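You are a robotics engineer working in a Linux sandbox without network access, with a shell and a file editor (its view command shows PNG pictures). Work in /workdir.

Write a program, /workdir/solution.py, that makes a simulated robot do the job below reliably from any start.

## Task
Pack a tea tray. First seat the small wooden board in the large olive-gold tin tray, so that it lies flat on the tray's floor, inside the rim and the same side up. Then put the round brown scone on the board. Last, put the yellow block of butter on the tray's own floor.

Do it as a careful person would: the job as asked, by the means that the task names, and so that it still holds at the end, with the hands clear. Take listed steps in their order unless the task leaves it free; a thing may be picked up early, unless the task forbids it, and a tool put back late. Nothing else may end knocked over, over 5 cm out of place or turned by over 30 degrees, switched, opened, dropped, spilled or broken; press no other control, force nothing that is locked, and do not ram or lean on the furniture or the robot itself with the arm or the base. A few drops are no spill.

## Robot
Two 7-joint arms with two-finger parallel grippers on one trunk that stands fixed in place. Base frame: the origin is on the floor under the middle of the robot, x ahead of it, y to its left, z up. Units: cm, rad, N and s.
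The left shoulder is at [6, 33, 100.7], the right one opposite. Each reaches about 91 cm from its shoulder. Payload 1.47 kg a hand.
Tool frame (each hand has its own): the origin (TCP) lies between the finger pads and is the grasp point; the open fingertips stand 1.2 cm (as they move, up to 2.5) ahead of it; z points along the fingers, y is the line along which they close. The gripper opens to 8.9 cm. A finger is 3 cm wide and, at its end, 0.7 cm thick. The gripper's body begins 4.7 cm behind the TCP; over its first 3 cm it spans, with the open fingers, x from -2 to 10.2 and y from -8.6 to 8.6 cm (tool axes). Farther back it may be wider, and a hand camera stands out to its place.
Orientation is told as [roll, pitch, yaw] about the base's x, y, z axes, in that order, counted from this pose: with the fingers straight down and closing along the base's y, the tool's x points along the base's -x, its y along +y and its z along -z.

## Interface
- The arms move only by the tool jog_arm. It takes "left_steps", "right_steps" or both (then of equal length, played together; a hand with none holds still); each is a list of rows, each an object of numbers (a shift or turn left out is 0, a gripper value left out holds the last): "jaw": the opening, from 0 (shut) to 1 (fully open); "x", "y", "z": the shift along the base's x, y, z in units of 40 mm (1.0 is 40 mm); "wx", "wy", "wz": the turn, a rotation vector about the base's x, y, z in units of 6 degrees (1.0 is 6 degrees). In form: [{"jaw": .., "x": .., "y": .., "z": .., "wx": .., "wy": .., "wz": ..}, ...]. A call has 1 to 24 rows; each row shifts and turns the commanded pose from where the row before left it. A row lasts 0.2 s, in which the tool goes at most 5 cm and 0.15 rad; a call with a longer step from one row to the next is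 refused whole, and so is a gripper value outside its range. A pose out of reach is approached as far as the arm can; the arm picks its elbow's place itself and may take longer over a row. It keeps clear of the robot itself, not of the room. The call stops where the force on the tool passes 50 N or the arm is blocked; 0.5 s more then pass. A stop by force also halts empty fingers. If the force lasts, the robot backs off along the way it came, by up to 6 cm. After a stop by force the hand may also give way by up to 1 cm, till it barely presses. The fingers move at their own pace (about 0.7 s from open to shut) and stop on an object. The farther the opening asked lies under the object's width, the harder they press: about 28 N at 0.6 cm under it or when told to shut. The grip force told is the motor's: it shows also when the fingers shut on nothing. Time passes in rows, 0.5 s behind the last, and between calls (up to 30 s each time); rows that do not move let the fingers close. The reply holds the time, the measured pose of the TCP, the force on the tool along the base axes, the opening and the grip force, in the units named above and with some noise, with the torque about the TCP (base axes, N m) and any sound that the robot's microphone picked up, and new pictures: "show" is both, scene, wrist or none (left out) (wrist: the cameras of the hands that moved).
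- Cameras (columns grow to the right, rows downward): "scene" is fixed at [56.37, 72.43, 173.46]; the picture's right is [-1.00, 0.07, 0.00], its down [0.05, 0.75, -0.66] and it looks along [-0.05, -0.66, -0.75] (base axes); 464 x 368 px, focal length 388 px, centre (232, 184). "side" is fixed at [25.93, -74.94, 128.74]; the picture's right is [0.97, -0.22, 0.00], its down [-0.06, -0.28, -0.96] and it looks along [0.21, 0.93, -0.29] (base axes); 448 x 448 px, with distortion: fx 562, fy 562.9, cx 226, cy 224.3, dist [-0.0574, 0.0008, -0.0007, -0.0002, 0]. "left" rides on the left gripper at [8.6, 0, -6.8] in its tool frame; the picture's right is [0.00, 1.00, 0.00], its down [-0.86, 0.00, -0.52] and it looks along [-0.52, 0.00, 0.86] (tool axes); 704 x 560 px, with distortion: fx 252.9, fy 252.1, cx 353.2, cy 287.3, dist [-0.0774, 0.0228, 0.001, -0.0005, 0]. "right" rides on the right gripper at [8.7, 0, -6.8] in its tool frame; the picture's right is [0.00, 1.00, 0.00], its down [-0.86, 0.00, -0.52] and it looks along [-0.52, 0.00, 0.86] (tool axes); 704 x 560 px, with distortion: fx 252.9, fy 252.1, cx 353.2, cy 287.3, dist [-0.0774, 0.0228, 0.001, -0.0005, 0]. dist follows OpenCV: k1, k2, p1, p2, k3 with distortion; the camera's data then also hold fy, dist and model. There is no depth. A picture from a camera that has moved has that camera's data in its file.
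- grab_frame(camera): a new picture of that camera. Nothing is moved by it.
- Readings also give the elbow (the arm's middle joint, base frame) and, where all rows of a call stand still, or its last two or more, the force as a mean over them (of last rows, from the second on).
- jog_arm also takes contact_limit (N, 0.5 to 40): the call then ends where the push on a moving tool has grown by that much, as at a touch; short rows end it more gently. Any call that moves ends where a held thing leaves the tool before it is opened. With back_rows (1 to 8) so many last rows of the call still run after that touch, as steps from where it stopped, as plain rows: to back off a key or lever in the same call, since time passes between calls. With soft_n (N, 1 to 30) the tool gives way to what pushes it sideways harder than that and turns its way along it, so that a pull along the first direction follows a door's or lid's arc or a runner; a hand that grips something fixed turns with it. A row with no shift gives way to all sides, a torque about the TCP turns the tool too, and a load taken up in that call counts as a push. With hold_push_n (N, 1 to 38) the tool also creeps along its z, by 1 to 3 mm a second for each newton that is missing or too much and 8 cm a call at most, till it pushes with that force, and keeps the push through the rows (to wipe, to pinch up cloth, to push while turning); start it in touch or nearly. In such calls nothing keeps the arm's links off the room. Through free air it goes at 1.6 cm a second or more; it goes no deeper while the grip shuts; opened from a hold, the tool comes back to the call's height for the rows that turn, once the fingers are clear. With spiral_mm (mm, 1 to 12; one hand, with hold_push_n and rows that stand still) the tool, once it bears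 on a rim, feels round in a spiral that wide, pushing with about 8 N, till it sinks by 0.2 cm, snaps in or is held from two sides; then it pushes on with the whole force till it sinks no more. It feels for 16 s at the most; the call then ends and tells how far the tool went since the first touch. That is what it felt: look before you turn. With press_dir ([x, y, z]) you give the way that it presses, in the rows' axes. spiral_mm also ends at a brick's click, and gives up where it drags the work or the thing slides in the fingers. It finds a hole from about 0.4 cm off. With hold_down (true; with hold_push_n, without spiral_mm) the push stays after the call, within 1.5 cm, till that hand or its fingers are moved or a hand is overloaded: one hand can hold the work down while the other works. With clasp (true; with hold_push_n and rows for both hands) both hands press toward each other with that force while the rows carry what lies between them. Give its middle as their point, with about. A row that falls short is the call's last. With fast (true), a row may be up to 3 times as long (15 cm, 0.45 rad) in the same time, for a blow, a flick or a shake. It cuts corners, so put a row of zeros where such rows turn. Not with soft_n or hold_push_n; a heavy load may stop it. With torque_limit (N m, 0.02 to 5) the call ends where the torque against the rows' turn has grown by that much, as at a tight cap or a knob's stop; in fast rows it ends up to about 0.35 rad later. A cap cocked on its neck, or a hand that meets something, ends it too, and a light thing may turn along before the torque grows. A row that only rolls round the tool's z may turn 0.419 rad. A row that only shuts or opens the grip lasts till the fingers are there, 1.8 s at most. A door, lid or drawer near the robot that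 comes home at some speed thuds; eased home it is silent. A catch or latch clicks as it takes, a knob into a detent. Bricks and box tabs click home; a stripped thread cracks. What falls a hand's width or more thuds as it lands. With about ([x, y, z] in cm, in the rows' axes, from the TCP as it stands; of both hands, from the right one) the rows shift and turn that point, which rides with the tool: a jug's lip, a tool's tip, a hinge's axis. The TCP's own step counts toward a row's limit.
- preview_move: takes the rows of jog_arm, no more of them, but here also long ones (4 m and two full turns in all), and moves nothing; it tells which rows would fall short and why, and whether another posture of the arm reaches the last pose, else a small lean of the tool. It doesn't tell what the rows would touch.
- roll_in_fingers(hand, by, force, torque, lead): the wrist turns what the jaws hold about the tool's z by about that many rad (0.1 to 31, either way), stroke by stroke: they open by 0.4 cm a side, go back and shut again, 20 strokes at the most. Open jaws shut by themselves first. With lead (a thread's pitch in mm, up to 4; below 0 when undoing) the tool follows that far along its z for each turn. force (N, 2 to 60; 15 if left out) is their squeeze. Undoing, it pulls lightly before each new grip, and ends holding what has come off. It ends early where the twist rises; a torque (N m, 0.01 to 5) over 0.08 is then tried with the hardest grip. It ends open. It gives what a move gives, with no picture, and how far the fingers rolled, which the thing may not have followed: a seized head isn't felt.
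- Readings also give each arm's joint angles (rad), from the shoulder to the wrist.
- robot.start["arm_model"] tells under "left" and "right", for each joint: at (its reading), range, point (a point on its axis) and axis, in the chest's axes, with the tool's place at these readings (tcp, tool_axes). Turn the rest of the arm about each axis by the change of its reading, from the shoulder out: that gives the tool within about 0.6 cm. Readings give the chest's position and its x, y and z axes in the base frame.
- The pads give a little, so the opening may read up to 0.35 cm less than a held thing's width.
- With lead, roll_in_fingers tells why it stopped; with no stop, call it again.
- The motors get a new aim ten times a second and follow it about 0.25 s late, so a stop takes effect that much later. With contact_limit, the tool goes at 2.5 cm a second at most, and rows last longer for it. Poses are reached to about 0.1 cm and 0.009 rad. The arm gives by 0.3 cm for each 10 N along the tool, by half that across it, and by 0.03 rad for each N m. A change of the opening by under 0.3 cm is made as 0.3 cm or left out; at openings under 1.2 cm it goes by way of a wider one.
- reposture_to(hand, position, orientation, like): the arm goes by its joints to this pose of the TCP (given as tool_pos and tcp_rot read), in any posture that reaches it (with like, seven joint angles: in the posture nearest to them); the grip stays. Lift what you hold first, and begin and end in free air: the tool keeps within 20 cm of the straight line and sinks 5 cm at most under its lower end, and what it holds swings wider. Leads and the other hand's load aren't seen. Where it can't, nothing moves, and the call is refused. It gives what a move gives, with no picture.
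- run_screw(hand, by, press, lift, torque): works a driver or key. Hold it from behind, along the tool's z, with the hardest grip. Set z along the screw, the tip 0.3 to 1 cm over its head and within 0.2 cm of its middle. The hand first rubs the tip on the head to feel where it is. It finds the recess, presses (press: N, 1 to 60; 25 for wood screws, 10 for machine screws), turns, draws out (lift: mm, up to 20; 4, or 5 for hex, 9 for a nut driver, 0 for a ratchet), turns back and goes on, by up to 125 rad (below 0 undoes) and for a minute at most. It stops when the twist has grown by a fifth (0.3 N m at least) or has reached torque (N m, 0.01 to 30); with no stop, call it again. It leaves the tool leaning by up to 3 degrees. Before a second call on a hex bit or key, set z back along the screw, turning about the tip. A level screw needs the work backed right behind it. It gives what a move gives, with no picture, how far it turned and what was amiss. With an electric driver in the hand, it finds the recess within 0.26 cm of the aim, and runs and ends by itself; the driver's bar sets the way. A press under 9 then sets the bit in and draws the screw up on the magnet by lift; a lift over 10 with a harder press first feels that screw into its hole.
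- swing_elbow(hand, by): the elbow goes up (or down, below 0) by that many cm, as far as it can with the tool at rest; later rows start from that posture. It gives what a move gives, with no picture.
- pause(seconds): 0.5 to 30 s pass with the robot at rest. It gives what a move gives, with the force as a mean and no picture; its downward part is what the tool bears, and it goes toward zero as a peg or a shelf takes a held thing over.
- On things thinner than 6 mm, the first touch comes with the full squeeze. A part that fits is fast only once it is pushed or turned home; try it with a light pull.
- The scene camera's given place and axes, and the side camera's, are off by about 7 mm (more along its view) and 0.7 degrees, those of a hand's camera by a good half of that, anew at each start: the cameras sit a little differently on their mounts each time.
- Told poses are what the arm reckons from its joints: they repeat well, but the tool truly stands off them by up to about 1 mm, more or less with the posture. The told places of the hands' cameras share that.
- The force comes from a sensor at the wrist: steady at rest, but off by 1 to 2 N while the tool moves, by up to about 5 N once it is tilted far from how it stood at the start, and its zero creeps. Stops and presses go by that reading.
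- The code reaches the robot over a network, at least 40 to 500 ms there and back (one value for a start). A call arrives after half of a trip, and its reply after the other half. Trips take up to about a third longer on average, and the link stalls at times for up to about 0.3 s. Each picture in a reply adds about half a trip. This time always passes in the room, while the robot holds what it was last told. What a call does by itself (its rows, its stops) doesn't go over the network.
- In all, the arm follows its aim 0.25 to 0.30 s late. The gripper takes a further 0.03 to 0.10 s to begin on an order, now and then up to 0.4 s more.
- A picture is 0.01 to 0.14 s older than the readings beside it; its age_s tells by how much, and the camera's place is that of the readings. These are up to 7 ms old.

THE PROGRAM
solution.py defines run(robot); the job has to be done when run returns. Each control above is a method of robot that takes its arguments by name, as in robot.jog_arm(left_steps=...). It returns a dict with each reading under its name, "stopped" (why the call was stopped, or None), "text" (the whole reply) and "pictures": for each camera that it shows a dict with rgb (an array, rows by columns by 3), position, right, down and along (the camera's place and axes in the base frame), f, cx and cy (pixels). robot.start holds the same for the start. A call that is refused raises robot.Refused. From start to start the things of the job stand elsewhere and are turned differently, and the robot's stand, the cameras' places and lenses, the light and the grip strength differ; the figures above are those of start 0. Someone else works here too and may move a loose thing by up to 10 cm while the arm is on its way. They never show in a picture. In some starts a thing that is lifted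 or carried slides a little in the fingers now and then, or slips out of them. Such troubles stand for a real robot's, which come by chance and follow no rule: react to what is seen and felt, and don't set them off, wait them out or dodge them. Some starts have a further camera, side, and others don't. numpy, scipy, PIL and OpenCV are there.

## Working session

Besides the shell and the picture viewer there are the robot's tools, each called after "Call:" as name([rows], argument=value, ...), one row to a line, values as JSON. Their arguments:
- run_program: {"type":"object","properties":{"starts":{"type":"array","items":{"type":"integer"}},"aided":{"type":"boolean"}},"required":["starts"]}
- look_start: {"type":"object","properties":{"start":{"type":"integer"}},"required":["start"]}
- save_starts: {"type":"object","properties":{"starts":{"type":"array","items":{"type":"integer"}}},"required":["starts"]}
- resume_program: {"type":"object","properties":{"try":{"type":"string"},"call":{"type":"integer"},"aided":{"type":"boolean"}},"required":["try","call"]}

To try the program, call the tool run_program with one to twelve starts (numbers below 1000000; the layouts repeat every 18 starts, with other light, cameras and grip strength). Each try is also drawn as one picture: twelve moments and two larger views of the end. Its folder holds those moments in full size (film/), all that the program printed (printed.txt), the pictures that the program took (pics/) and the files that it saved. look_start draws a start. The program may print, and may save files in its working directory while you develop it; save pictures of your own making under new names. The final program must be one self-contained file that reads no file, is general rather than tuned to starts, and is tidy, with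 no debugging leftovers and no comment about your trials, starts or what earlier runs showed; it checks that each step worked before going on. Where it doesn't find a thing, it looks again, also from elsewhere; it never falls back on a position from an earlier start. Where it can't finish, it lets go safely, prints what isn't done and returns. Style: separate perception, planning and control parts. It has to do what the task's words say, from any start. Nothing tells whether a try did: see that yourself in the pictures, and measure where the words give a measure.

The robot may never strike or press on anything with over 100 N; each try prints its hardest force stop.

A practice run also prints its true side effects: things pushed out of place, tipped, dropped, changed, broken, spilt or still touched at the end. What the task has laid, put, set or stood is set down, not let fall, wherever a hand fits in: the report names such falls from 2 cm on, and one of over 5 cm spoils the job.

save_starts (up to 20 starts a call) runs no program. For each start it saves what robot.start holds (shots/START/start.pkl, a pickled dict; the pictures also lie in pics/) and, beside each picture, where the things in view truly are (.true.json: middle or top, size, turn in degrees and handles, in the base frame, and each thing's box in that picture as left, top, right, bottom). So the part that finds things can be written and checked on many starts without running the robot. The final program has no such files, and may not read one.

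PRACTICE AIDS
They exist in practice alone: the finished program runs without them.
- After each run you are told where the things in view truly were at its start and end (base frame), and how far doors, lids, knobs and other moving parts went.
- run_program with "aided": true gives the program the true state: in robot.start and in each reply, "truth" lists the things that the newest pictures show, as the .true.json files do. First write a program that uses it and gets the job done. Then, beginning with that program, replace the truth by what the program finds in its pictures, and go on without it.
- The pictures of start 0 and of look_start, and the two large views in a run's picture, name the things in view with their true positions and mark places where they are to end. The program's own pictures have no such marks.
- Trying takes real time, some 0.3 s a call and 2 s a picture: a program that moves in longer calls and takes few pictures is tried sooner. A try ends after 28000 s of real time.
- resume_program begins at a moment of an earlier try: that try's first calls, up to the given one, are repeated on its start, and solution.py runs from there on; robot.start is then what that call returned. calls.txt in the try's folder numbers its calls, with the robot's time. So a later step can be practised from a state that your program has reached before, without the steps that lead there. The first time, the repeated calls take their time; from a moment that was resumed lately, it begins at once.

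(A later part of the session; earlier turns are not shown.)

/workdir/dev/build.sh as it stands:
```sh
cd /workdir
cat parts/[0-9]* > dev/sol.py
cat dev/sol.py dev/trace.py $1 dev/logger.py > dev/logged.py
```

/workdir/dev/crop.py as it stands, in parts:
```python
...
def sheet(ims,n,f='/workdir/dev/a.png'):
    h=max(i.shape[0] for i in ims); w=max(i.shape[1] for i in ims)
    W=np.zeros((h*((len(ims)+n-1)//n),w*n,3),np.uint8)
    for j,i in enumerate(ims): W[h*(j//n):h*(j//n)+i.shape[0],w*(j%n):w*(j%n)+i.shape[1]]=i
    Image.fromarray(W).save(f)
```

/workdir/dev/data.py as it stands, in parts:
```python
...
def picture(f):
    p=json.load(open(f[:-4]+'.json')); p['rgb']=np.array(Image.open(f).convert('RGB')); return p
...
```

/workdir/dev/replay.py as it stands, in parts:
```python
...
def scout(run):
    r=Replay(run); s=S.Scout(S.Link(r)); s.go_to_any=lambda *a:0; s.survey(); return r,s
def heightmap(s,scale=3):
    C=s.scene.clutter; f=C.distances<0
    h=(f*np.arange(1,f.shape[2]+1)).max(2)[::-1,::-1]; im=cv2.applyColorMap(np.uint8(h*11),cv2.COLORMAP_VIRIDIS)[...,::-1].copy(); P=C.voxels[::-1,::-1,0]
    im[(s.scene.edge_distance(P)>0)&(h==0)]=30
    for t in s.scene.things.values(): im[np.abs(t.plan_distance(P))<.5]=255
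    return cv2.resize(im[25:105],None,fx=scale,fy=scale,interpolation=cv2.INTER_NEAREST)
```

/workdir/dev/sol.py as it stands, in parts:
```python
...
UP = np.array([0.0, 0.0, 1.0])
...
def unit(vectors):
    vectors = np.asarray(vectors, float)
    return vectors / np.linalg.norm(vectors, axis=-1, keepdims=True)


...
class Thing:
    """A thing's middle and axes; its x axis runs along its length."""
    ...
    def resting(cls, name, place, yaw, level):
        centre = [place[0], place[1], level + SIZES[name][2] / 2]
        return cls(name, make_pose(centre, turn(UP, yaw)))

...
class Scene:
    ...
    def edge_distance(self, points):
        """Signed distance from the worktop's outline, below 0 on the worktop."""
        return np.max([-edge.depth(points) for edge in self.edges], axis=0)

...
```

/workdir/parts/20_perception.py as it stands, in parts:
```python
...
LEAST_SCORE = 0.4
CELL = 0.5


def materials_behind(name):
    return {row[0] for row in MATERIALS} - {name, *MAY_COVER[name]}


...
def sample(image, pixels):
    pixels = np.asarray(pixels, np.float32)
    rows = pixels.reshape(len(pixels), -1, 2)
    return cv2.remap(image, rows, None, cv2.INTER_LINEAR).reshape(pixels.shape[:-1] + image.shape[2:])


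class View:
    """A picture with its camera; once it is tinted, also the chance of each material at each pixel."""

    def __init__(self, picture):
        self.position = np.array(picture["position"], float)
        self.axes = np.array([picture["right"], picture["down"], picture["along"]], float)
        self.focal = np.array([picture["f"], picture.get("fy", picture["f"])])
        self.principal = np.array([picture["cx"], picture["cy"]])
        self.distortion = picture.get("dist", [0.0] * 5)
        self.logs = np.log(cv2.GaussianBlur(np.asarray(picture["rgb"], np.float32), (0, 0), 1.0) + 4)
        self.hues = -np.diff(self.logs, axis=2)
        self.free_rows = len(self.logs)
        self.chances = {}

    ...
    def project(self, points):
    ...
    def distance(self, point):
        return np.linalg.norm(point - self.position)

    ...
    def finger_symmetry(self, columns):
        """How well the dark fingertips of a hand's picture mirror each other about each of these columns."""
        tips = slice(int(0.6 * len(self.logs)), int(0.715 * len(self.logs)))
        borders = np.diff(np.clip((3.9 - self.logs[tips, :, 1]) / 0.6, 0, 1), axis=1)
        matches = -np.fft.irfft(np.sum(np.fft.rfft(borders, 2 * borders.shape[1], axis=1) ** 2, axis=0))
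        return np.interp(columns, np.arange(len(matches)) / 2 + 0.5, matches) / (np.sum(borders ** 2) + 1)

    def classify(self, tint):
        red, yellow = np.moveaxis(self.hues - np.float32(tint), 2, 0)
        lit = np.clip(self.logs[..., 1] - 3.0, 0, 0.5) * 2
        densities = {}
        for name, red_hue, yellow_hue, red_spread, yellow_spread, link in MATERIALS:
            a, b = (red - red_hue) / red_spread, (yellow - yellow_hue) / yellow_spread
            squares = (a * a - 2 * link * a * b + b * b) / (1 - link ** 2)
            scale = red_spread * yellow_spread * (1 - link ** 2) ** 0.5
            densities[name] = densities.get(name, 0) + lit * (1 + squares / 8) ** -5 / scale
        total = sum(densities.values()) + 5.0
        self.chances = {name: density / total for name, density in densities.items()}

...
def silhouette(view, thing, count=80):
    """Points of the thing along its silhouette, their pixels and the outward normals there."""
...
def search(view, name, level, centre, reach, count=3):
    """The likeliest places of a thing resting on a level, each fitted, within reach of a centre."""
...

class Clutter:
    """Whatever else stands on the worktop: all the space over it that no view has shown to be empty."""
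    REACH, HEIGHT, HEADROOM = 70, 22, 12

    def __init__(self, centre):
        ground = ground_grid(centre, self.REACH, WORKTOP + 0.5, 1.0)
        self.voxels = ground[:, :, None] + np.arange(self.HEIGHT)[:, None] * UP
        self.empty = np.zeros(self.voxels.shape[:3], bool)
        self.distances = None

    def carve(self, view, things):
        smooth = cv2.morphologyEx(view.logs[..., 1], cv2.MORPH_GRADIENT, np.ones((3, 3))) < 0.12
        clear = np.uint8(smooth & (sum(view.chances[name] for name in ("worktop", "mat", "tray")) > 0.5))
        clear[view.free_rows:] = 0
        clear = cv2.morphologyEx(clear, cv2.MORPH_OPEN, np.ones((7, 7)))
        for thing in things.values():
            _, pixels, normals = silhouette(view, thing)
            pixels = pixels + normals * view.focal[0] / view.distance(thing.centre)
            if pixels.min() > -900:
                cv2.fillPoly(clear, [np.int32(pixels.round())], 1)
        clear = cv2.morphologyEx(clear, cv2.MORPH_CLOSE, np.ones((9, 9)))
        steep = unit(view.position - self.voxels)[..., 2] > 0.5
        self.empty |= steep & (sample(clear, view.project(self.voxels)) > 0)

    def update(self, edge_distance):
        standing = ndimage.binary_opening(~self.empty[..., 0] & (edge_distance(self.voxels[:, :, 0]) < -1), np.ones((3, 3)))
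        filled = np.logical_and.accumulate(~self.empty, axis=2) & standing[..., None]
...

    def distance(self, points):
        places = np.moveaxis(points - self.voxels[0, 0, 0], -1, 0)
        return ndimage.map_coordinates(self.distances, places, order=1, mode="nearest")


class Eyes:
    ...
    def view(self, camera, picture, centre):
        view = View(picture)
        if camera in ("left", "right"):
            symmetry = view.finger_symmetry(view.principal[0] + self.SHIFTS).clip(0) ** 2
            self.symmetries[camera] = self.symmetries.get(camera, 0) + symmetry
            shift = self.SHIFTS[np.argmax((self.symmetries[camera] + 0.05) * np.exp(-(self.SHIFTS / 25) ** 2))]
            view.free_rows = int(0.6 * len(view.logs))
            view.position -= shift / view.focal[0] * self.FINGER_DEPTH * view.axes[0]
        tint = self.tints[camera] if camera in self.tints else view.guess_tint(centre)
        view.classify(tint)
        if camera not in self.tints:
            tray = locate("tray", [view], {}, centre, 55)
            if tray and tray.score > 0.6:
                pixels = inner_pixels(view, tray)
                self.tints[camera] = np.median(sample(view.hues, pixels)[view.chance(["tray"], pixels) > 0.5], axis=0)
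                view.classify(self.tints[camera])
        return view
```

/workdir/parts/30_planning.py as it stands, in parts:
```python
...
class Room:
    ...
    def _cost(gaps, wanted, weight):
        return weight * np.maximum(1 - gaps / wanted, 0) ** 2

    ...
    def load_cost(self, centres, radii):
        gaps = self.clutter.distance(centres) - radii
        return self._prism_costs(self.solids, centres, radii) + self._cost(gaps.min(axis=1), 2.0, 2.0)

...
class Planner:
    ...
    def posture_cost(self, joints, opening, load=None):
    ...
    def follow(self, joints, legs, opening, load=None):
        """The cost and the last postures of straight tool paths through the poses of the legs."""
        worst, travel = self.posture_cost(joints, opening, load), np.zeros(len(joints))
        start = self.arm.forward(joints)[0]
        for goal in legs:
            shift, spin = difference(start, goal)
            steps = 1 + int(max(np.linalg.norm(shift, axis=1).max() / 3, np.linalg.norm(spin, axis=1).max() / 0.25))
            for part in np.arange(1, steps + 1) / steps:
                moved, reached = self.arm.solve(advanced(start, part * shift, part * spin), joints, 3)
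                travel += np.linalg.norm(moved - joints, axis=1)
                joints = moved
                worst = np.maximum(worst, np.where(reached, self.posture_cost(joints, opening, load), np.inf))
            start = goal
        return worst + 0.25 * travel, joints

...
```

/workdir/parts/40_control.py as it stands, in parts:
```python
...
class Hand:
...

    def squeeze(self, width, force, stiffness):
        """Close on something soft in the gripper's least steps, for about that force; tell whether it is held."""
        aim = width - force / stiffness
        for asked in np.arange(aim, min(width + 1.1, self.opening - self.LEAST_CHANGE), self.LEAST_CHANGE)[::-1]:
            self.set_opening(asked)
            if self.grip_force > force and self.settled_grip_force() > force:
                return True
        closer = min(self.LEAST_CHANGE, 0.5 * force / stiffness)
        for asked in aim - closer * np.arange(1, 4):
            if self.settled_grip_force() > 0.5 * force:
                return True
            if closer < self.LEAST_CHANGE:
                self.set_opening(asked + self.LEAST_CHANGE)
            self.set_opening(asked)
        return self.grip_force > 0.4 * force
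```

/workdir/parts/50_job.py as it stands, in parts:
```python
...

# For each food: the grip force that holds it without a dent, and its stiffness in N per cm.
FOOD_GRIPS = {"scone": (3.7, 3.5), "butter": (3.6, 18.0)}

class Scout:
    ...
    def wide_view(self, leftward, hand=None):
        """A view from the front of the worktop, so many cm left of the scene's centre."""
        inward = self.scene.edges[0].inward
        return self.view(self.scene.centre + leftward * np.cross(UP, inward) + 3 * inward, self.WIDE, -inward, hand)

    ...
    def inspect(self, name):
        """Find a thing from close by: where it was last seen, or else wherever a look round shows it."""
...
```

View /workdir/dev/a.png

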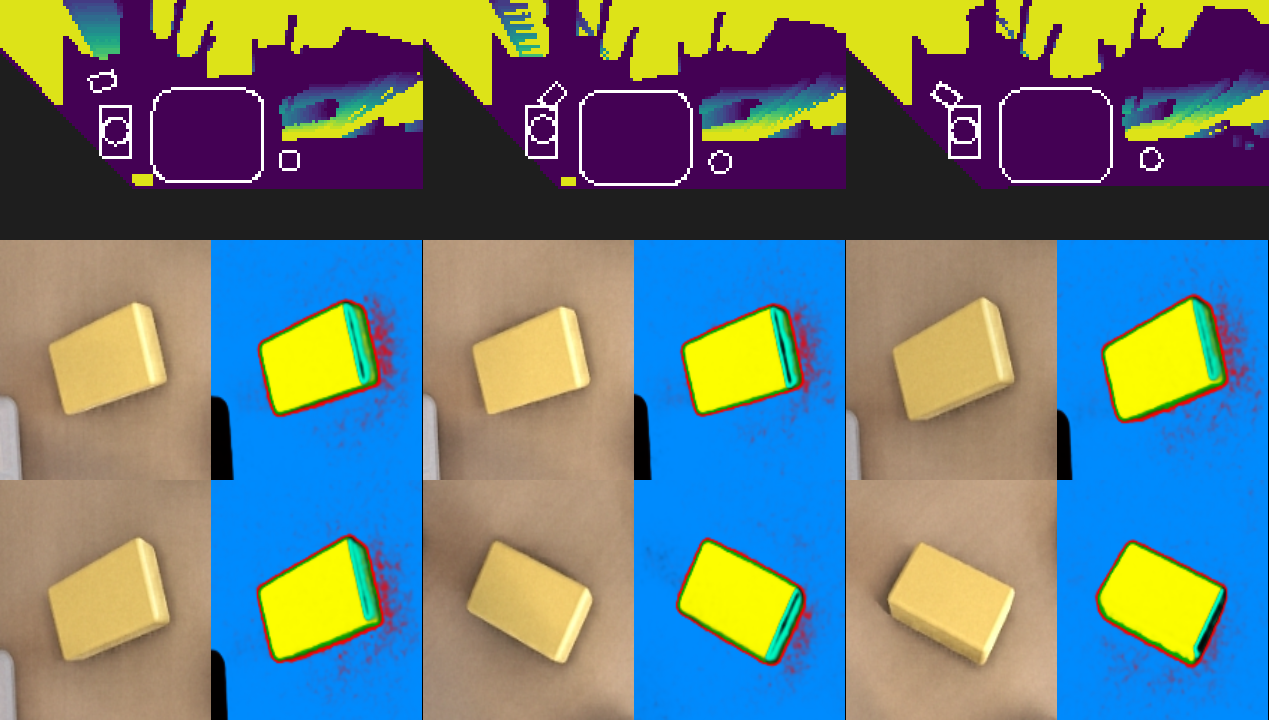

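```bash
cd /workdir; cat > dev/dbg.py <<'E'
from replay import *
r,s=scout('/workdir/runs/014_start109'); t=S.Thing.resting('butter',(72.9,24.8),np.radians(17),91)
for f in r.F:
    if f['n'] not in (68,): continue
    p=picture(f['file']); v=s.eyes.view('left',p,s.scene.centre); u=v.project(t.centre).astype(int)
    for du in range(14,48,3):
        q=(u[1]-8,u[0]+du); print(p['rgb'][q],v.hues[q]-s.eyes.tints['left'],max(v.chances,key=lambda k:v.chances[k][q]))
E
python3 dev/dbg.py
cat > dev/grips.py <<'E'
import sys,re
for d in sys.argv[1:]:
    L=open(d+'/log.txt').read().split('\n'); cur=None; seq=[]
    for l in L:
        if l.startswith('reach'): cur=l.split(); seq=[]
        m=re.search(r'(jog|pau) .* w ([\d.]+) g ([\d.]+)',l)
        if m: seq.append((m[1][0],float(m[2]),float(m[3])))
        if l.startswith('plan_carry') and cur:
            if cur[1]!='board': print(d[-3:],cur[1][:3],cur[4],' '.join(f"{'' if k=='j' else 'p'}{w}:{g}" for k,w,g in seq if w<float(cur[4])+(0.2 if cur[1]=='butter' else -0.5)))
            cur=None
E
python3 dev/grips.py runs/01[34]_* | sort -k2,2 -s
```

```text
[236 202 110] [-0.05  0.12] butter
[232 199 106] [-0.05  0.13] butter
[235 200 108] [-0.05  0.13] butter
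[236 201 109] [-0.06  0.11] butter
[255 240 157] [-0.16 -0.06] mat
[254 244 169] [-0.17 -0.12] mat
[249 222 139] [-0.1  -0.02] mat
[236 207 129] [-0.08 -0.02] butter
[177 151 100] [-0.05 -0.08] tray
[150 123  94] [-0.01 -0.2 ] scone
[168 139 105] [-0.03 -0.21] scone
[182 152 115] [-0.04 -0.21] scone
100 but 5.0 5.07:0.0 4.89:2.4 p4.89:2.2
101 but 5.0 5.08:0.1 4.91:2.4 p4.91:2.7
102 but 5.0 5.16:0.2 4.89:2.9 p4.89:2.6
103 but 5.0 5.12:0.1 4.89:1.9 p4.89:1.8 4.89:1.4 4.81:3.5 p4.81:3.5
103 but 5.0 5.15:0.0 4.89:2.5 p4.89:2.5
104 but 5.0 5.08:0.3 4.88:1.9 p4.88:2.5
105 but 8.0 8.16:0.0 7.84:2.1 p7.84:2.6
106 but 8.0 8.07:0.0 7.88:0.6 7.88:0.9 p7.88:1.5 7.88:1.8 7.72:2.7 p7.72:3.1
107 but 5.0 5.14:0.1 4.97:3.6 p4.97:4.0
108 but 8.0 8.08:0.8 7.75:2.5 p7.8:2.2
109 but 5.0 5.11:0.3 4.88:2.3 p4.88:1.9
110 but 5.0 5.09:0.1 4.86:2.2 p4.86:1.9
111 but 5.0 5.15:0.1 4.84:2.5 p4.84:3.0
112 but 8.0 8.08:0.0 7.83:1.5 p7.83:1.8 8.13:0.1 7.73:3.5 p7.73:3.6
113 but 5.0 5.13:0.6 4.93:2.7 4.88:2.4 p4.88:2.9
114 but 8.0 8.08:0.0 7.84:1.4 p7.84:1.8 7.84:1.6 7.76:2.9 p7.76:2.2
114 but 8.0 8.08:0.1 7.8:0.3 p7.8:0.9 8.08:0.0 7.76:1.3 p7.76:1.0 8.04:0.0 7.68:0.4 7.68:1.1 p7.68:0.7 7.68:0.7 7.56:2.8
114 but 5.0 5.12:0.6 4.92:4.4 p4.92:4.6
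100 sco 6.8 6.09:2.2 5.85:4.0 p5.85:3.7 p5.85:4.2
101 sco 6.8 6.16:1.8 5.91:3.9 p5.91:4.0
102 sco 6.8 6.16:2.8 5.91:3.4 p5.91:3.9
103 sco 6.8 6.11:1.7 5.85:3.5 p5.85:2.9
104 sco 6.8 6.08:2.0 5.8:3.0 p5.8:3.4
105 sco 6.8 6.12:3.3 5.88:4.1 p5.88:4.5
106 sco 6.8 6.01:3.2 5.93:0.9 p6.04:7.9
107 sco 6.8 6.12:1.9 5.84:3.3 p5.84:2.8
108 sco 6.8 6.16:1.5 6.16:1.2 5.84:6.5 6.04:8.2 5.8:2.0 p5.8:2.6
109 sco 6.8 6.16:2.1 5.85:4.3 p5.85:4.3
110 sco 6.8 6.08:1.9 5.81:3.2 p5.81:3.2
111 sco 6.8 6.08:1.7 5.83:3.5 p5.83:3.5
112 sco 6.8 6.09:2.4 5.8:3.3 p5.8:3.1
113 sco 6.8 6.05:2.3 6.01:0.0 p5.81:2.9
114 sco 6.8 6.08:2.2 5.84:3.7 p5.84:3.1
```

```bash
cd /workdir; python3 - <<'E'
s=open('parts/20_perception.py').read()
s=s.replace('''        total = sum(densities.values()) + 5.0
''','''        # Where glare fills the red channel, the butter takes on the hue of the mat, which is never that bright.
        glare = densities["mat"] * (self.logs[..., 0] > np.log(235))
        densities.update(butter=densities["butter"] + glare, mat=densities["mat"] - glare)
        total = sum(densities.values()) + 5.0
''')
a=s.index('    def carve(self, view, things)'); b=s.index('    def distance(self, points):\n        places')
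s=s[:a]+'''    def carve(self, view, things):
        steep = unit(view.position - self.voxels)[..., 2] > 0.5
        self.empty |= steep & (sample(clear_ground(view, things), view.project(self.voxels)) > 0)

    def update(self, edge_distance):
        """Fill the space that isn't empty and rises from the worktop, at first also slantwise."""
        square, filled = np.ones((3, 3)), np.pad(np.zeros_like(self.empty), [(0, 0), (0, 0), (0, self.HEADROOM)])
        layer = ndimage.binary_opening(~self.empty[..., 0] & (edge_distance(self.voxels[:, :, 0]) < -1), square)
        for height in range(self.HEIGHT):
            filled[..., height] = layer = layer & ~self.empty[..., height]
            if height < self.OVERHANG:
                layer = ndimage.binary_dilation(layer, square)
        self.distances = np.where(filled, 0.5 - ndimage.distance_transform_edt(filled),
                                  ndimage.distance_transform_edt(~filled) - 0.5)

'''+s[b:]
s=s.replace("REACH, HEIGHT, HEADROOM = 70, 22, 12","REACH, HEIGHT, OVERHANG, HEADROOM = 70, 22, 4, 12")
s=s.replace('''class Clutter:''','''def clear_ground(view, things):
    """A mask of the pixels that show bare ground or one of the known things."""
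    smooth = cv2.morphologyEx(view.logs[..., 1], cv2.MORPH_GRADIENT, np.ones((3, 3))) < 0.12
    clear = np.uint8(smooth & (sum(view.chances[name] for name in ("worktop", "mat", "tray")) > 0.5))
    clear = cv2.morphologyEx(clear, cv2.MORPH_OPEN, np.ones((7, 7)))
    for thing in things.values():
        _, pixels, normals = silhouette(view, thing)
        pixels = pixels + normals * view.focal[0] / view.distance(thing.centre)
        if pixels.min() > -900:
            inside = cv2.fillPoly(np.zeros_like(clear), [np.int32(pixels.round())], 1)
            clear |= inside & (sum(view.chances.values()) > 0.5) if thing.name == "tray" else inside
    clear[view.free_rows:] = 0
    patches = ndimage.label(cv2.morphologyEx(clear, cv2.MORPH_CLOSE, np.ones((9, 9))))[0]
    areas = np.bincount(patches.ravel(), patches.ravel() > 0)
    return np.uint8(areas[patches] > 0.1 * areas.max())


class Clutter:''')
open('parts/20_perception.py','w').write(s)

s=open('parts/30_planning.py').read()
s=s.replace("self._cost(gaps.min(axis=1), 2.0, 2.0)","self._cost(gaps.min(axis=1), 3.0, 3.0)")
s=s.replace('''        worst, travel = self.posture_cost(joints, opening, load), np.zeros(len(joints))
''','''        worst, total = self.posture_cost(joints, opening, load), np.zeros(len(joints))
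''')
s=s.replace('''                travel += np.linalg.norm(moved - joints, axis=1)
                joints = moved
                worst = np.maximum(worst, np.where(reached, self.posture_cost(joints, opening, load), np.inf))
            start = goal
        return worst + 0.25 * travel, joints''','''                cost = self.posture_cost(moved, opening, load)
                total += 0.25 * np.linalg.norm(moved - joints, axis=1) + cost * np.linalg.norm(shift, axis=1) / steps / 20
                worst, joints = np.maximum(worst, np.where(reached, cost, np.inf)), moved
            start = goal
        return worst + total, joints''')
open('parts/30_planning.py','w').write(s)

s=open('parts/40_control.py').read()
s=s.replace('''    def squeeze(self, width, force, stiffness):
''','''    def squeeze(self, width, force, modulus):
''').replace('''        aim = width - force / stiffness
''','''        stiffness = modulus / width
        aim = width - force / stiffness
''').replace('''for about that force; tell whether it is held."""''','''for about that force."""''')
s=s.replace("                return True\n","                return\n").replace("        return self.grip_force > 0.4 * force\n","")
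open('parts/40_control.py','w').write(s)

s=open('parts/50_job.py').read()
s=s.replace('''# For each food: the grip force that holds it without a dent, and its stiffness in N per cm.
FOOD_GRIPS = {"scone": (3.7, 3.5), "butter": (3.6, 18.0)}''','''# For each food: the grip force that holds it without a dent, and the force per share of its width that it gives.
FOOD_GRIPS = {"scone": (3.7, 24.0), "butter": (4.9, 90.0)}''')
s=s.replace("np.cross(UP, inward) + 3 * inward","np.cross(UP, inward) - 3 * inward")
open('parts/50_job.py','w').write(s)
E
sh dev/build.sh; cat > dev/dbg.py <<'E'
from replay import *
ims=[]
for n in (106,110,103,108,109,114):
    r,s=scout(f'/workdir/runs/014_start{n}'); s.inspect('board'); ims.append(heightmap(s))
    k=[i for i,f in enumerate(r.F) if f['cam']=='right' and abs(f['readings']['right_tool_pos'][2]-111.5)<2]; r.k=k[0]
    s.inspect('scone'); ims.append(heightmap(s))
sheet(ims[0::2][:3]+ims[1::2][:3]+ims[0::2][3:]+ims[1::2][3:],3)
E
python3 dev/dbg.py
```

```text
(no output)
```

View /workdir/dev/a.png

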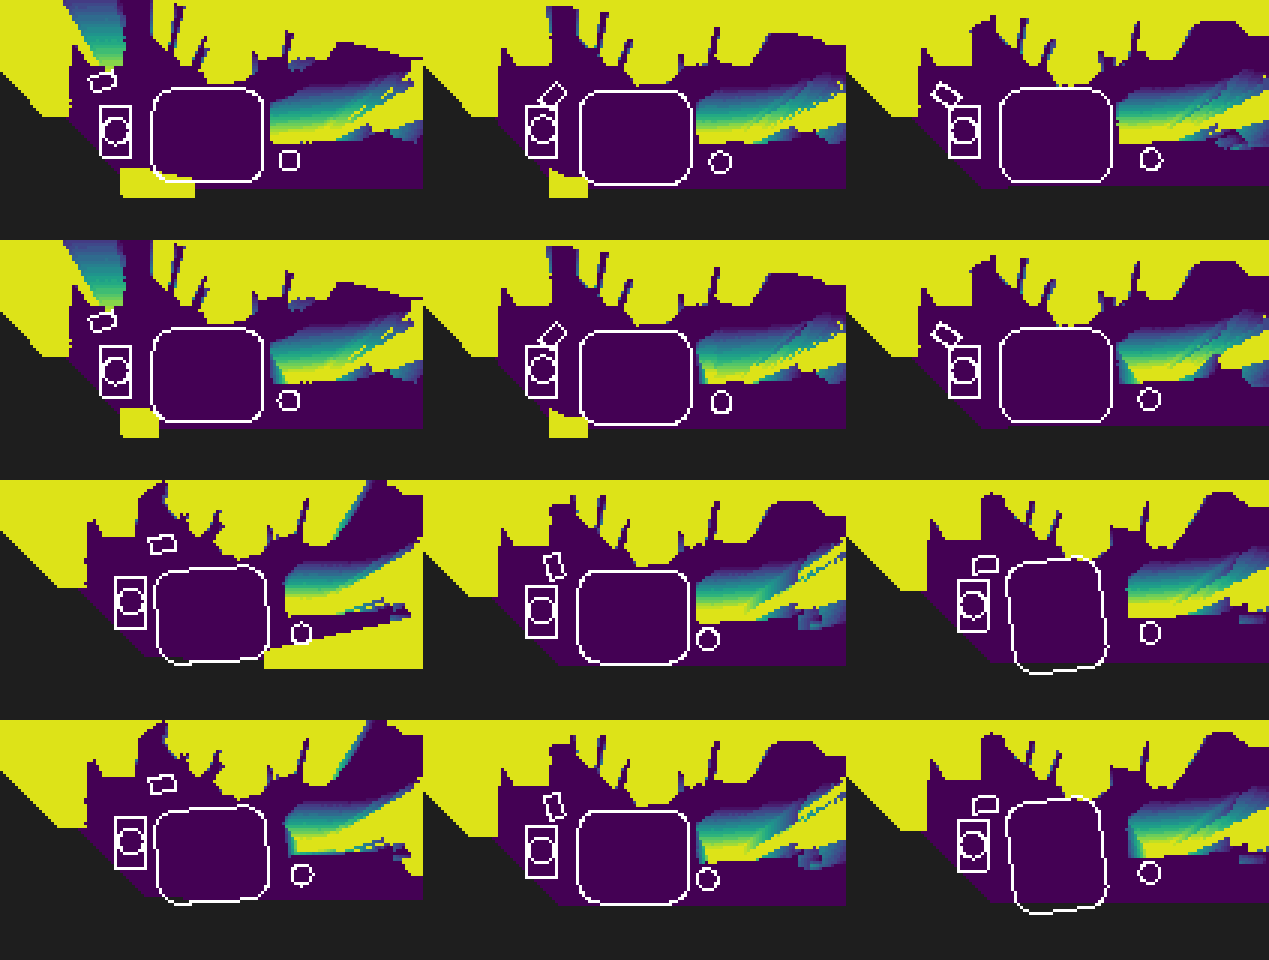

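```bash
cd /workdir; python3 - <<'E'
s=open('parts/20_perception.py').read()
s=s.replace('''    clear[view.free_rows:] = 0
''','''    if view.on_hand and clear.any():
        rows = np.linspace(0, 1, len(clear))[:, None]
        dark = view.logs[..., 1] < np.median(view.logs[clear > 0, 1]) - 0.45
        clear[(rows > HAND_BODY_ROW) | (rows > FINGERTIP_ROWS[0]) & dark] = 0
''')
s=s.replace('''        self.free_rows = len(self.logs)
''','''        self.on_hand = on_hand
''').replace("def __init__(self, picture):","def __init__(self, picture, on_hand=False):")
s=s.replace('''            view.free_rows = int(0.6 * len(view.logs))
''','')
s=s.replace('''        view = View(picture)
        if camera in ("left", "right"):''','''        view = View(picture, on_hand=camera in ("left", "right"))
        if view.on_hand:''')
s=s.replace("tips = slice(int(0.6 * len(self.logs)), int(0.715 * len(self.logs)))","tips = slice(*(int(share * len(self.logs)) for share in FINGERTIP_ROWS))")
s=s.replace('''CELL = 0.5
''','''CELL = 0.5

# Where a hand shows in its own camera, in shares of the picture's height.
FINGERTIP_ROWS = (0.6, 0.715)
HAND_BODY_ROW = 0.85
''')
open('parts/20_perception.py','w').write(s)
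E
sh dev/build.sh; cat >> dev/dbg.py <<'E'
ims=[cv2.resize(i,None,fx=.75,fy=.75) for i in ims[0::2]]
for n in (106,108,103):
    r,s=scout(f'/workdir/runs/014_start{n}')
    f=[f for f in r.F if f['cam']=='right' and abs(f['readings']['right_tool_pos'][2]-111.5)<2][0] if n!=106 else r.F[-1]
    p=picture(f['file']); v=s.eyes.view(f['cam'],p,s.scene.centre); m=S.clear_ground(v,s.scene.things)
    im=p['rgb'].copy(); im[m==0]=im[m==0]//2+np.uint8([90,0,90]); ims.append(cv2.resize(im,(317,252)))
sheet(ims,3)
E
python3 dev/dbg.py
```

```text
(no output)
```

View /workdir/dev/a.png

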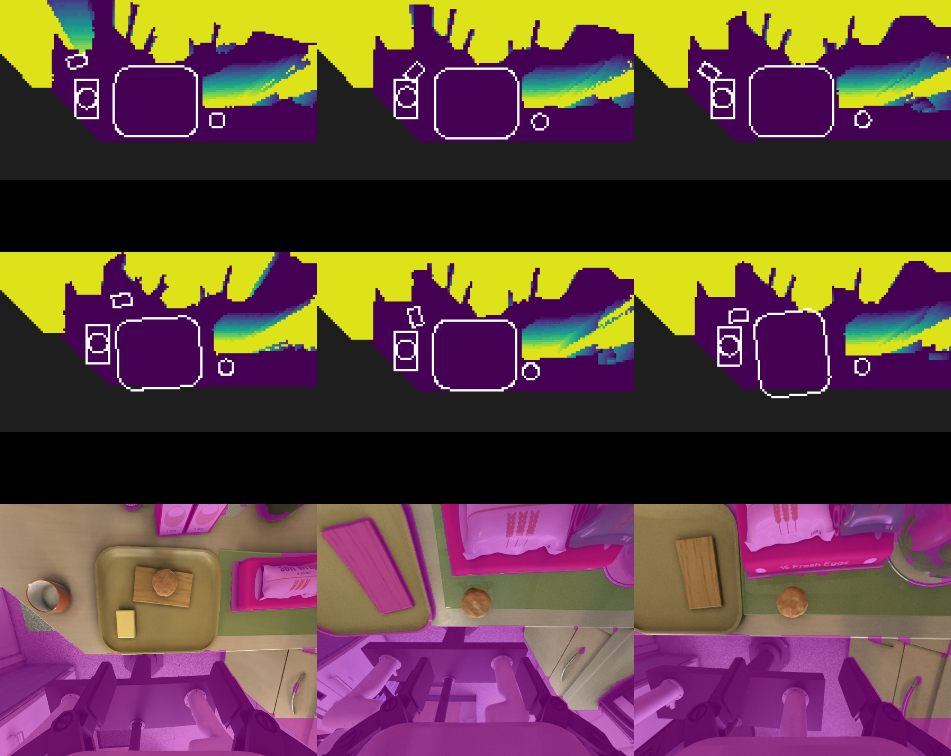

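```bash
cd /workdir && ls && ls parts dev runs | head -100 && wc -l parts/*.py
```

```text
dev
parts
pics
runs
shots
solution.py
start0
dev:
a.png
aided.py
b.png
base.py
build.sh
cols.pkl
colstat.py
crop.py
data.py
dbg.py
events.py
fake.py
grips.py
kin.py
lib.py
logged.py
logger.py
pev.py
pev2.py
pev3.py
replay.py
res.pkl
scenes0.png
scenes1.png
sol.py
solution_aided_v1.py
solution_unaided_v1.py
summ.py
trace.py

parts:
00_head.py
20_perception.py
30_planning.py
35_moves.py
40_control.py
50_job.py

runs:
002_start1
004_start1
005_start1
006_start5
007_start1
007_start2
008_start0
008_start3
008_start4
008_start5
008_start6
008_start7
008_start8
008_start9
009_start0
010_start3
011_start10
011_start12
012_start11
012_start13
012_start14
012_start15
012_start16
012_start17
012_start18
012_start19
012_start20
012_start21
012_start22
012_start23
013_start100
013_start101
013_start102
014_start103
014_start104
014_start105
014_start106
014_start107
014_start108
014_start109
014_start110
014_start111
014_start112
014_start113
014_start114
  183 parts/00_head.py
  368 parts/20_perception.py
  229 parts/30_planning.py
  256 parts/35_moves.py
  121 parts/40_control.py
  334 parts/50_job.py
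 1491 total
```

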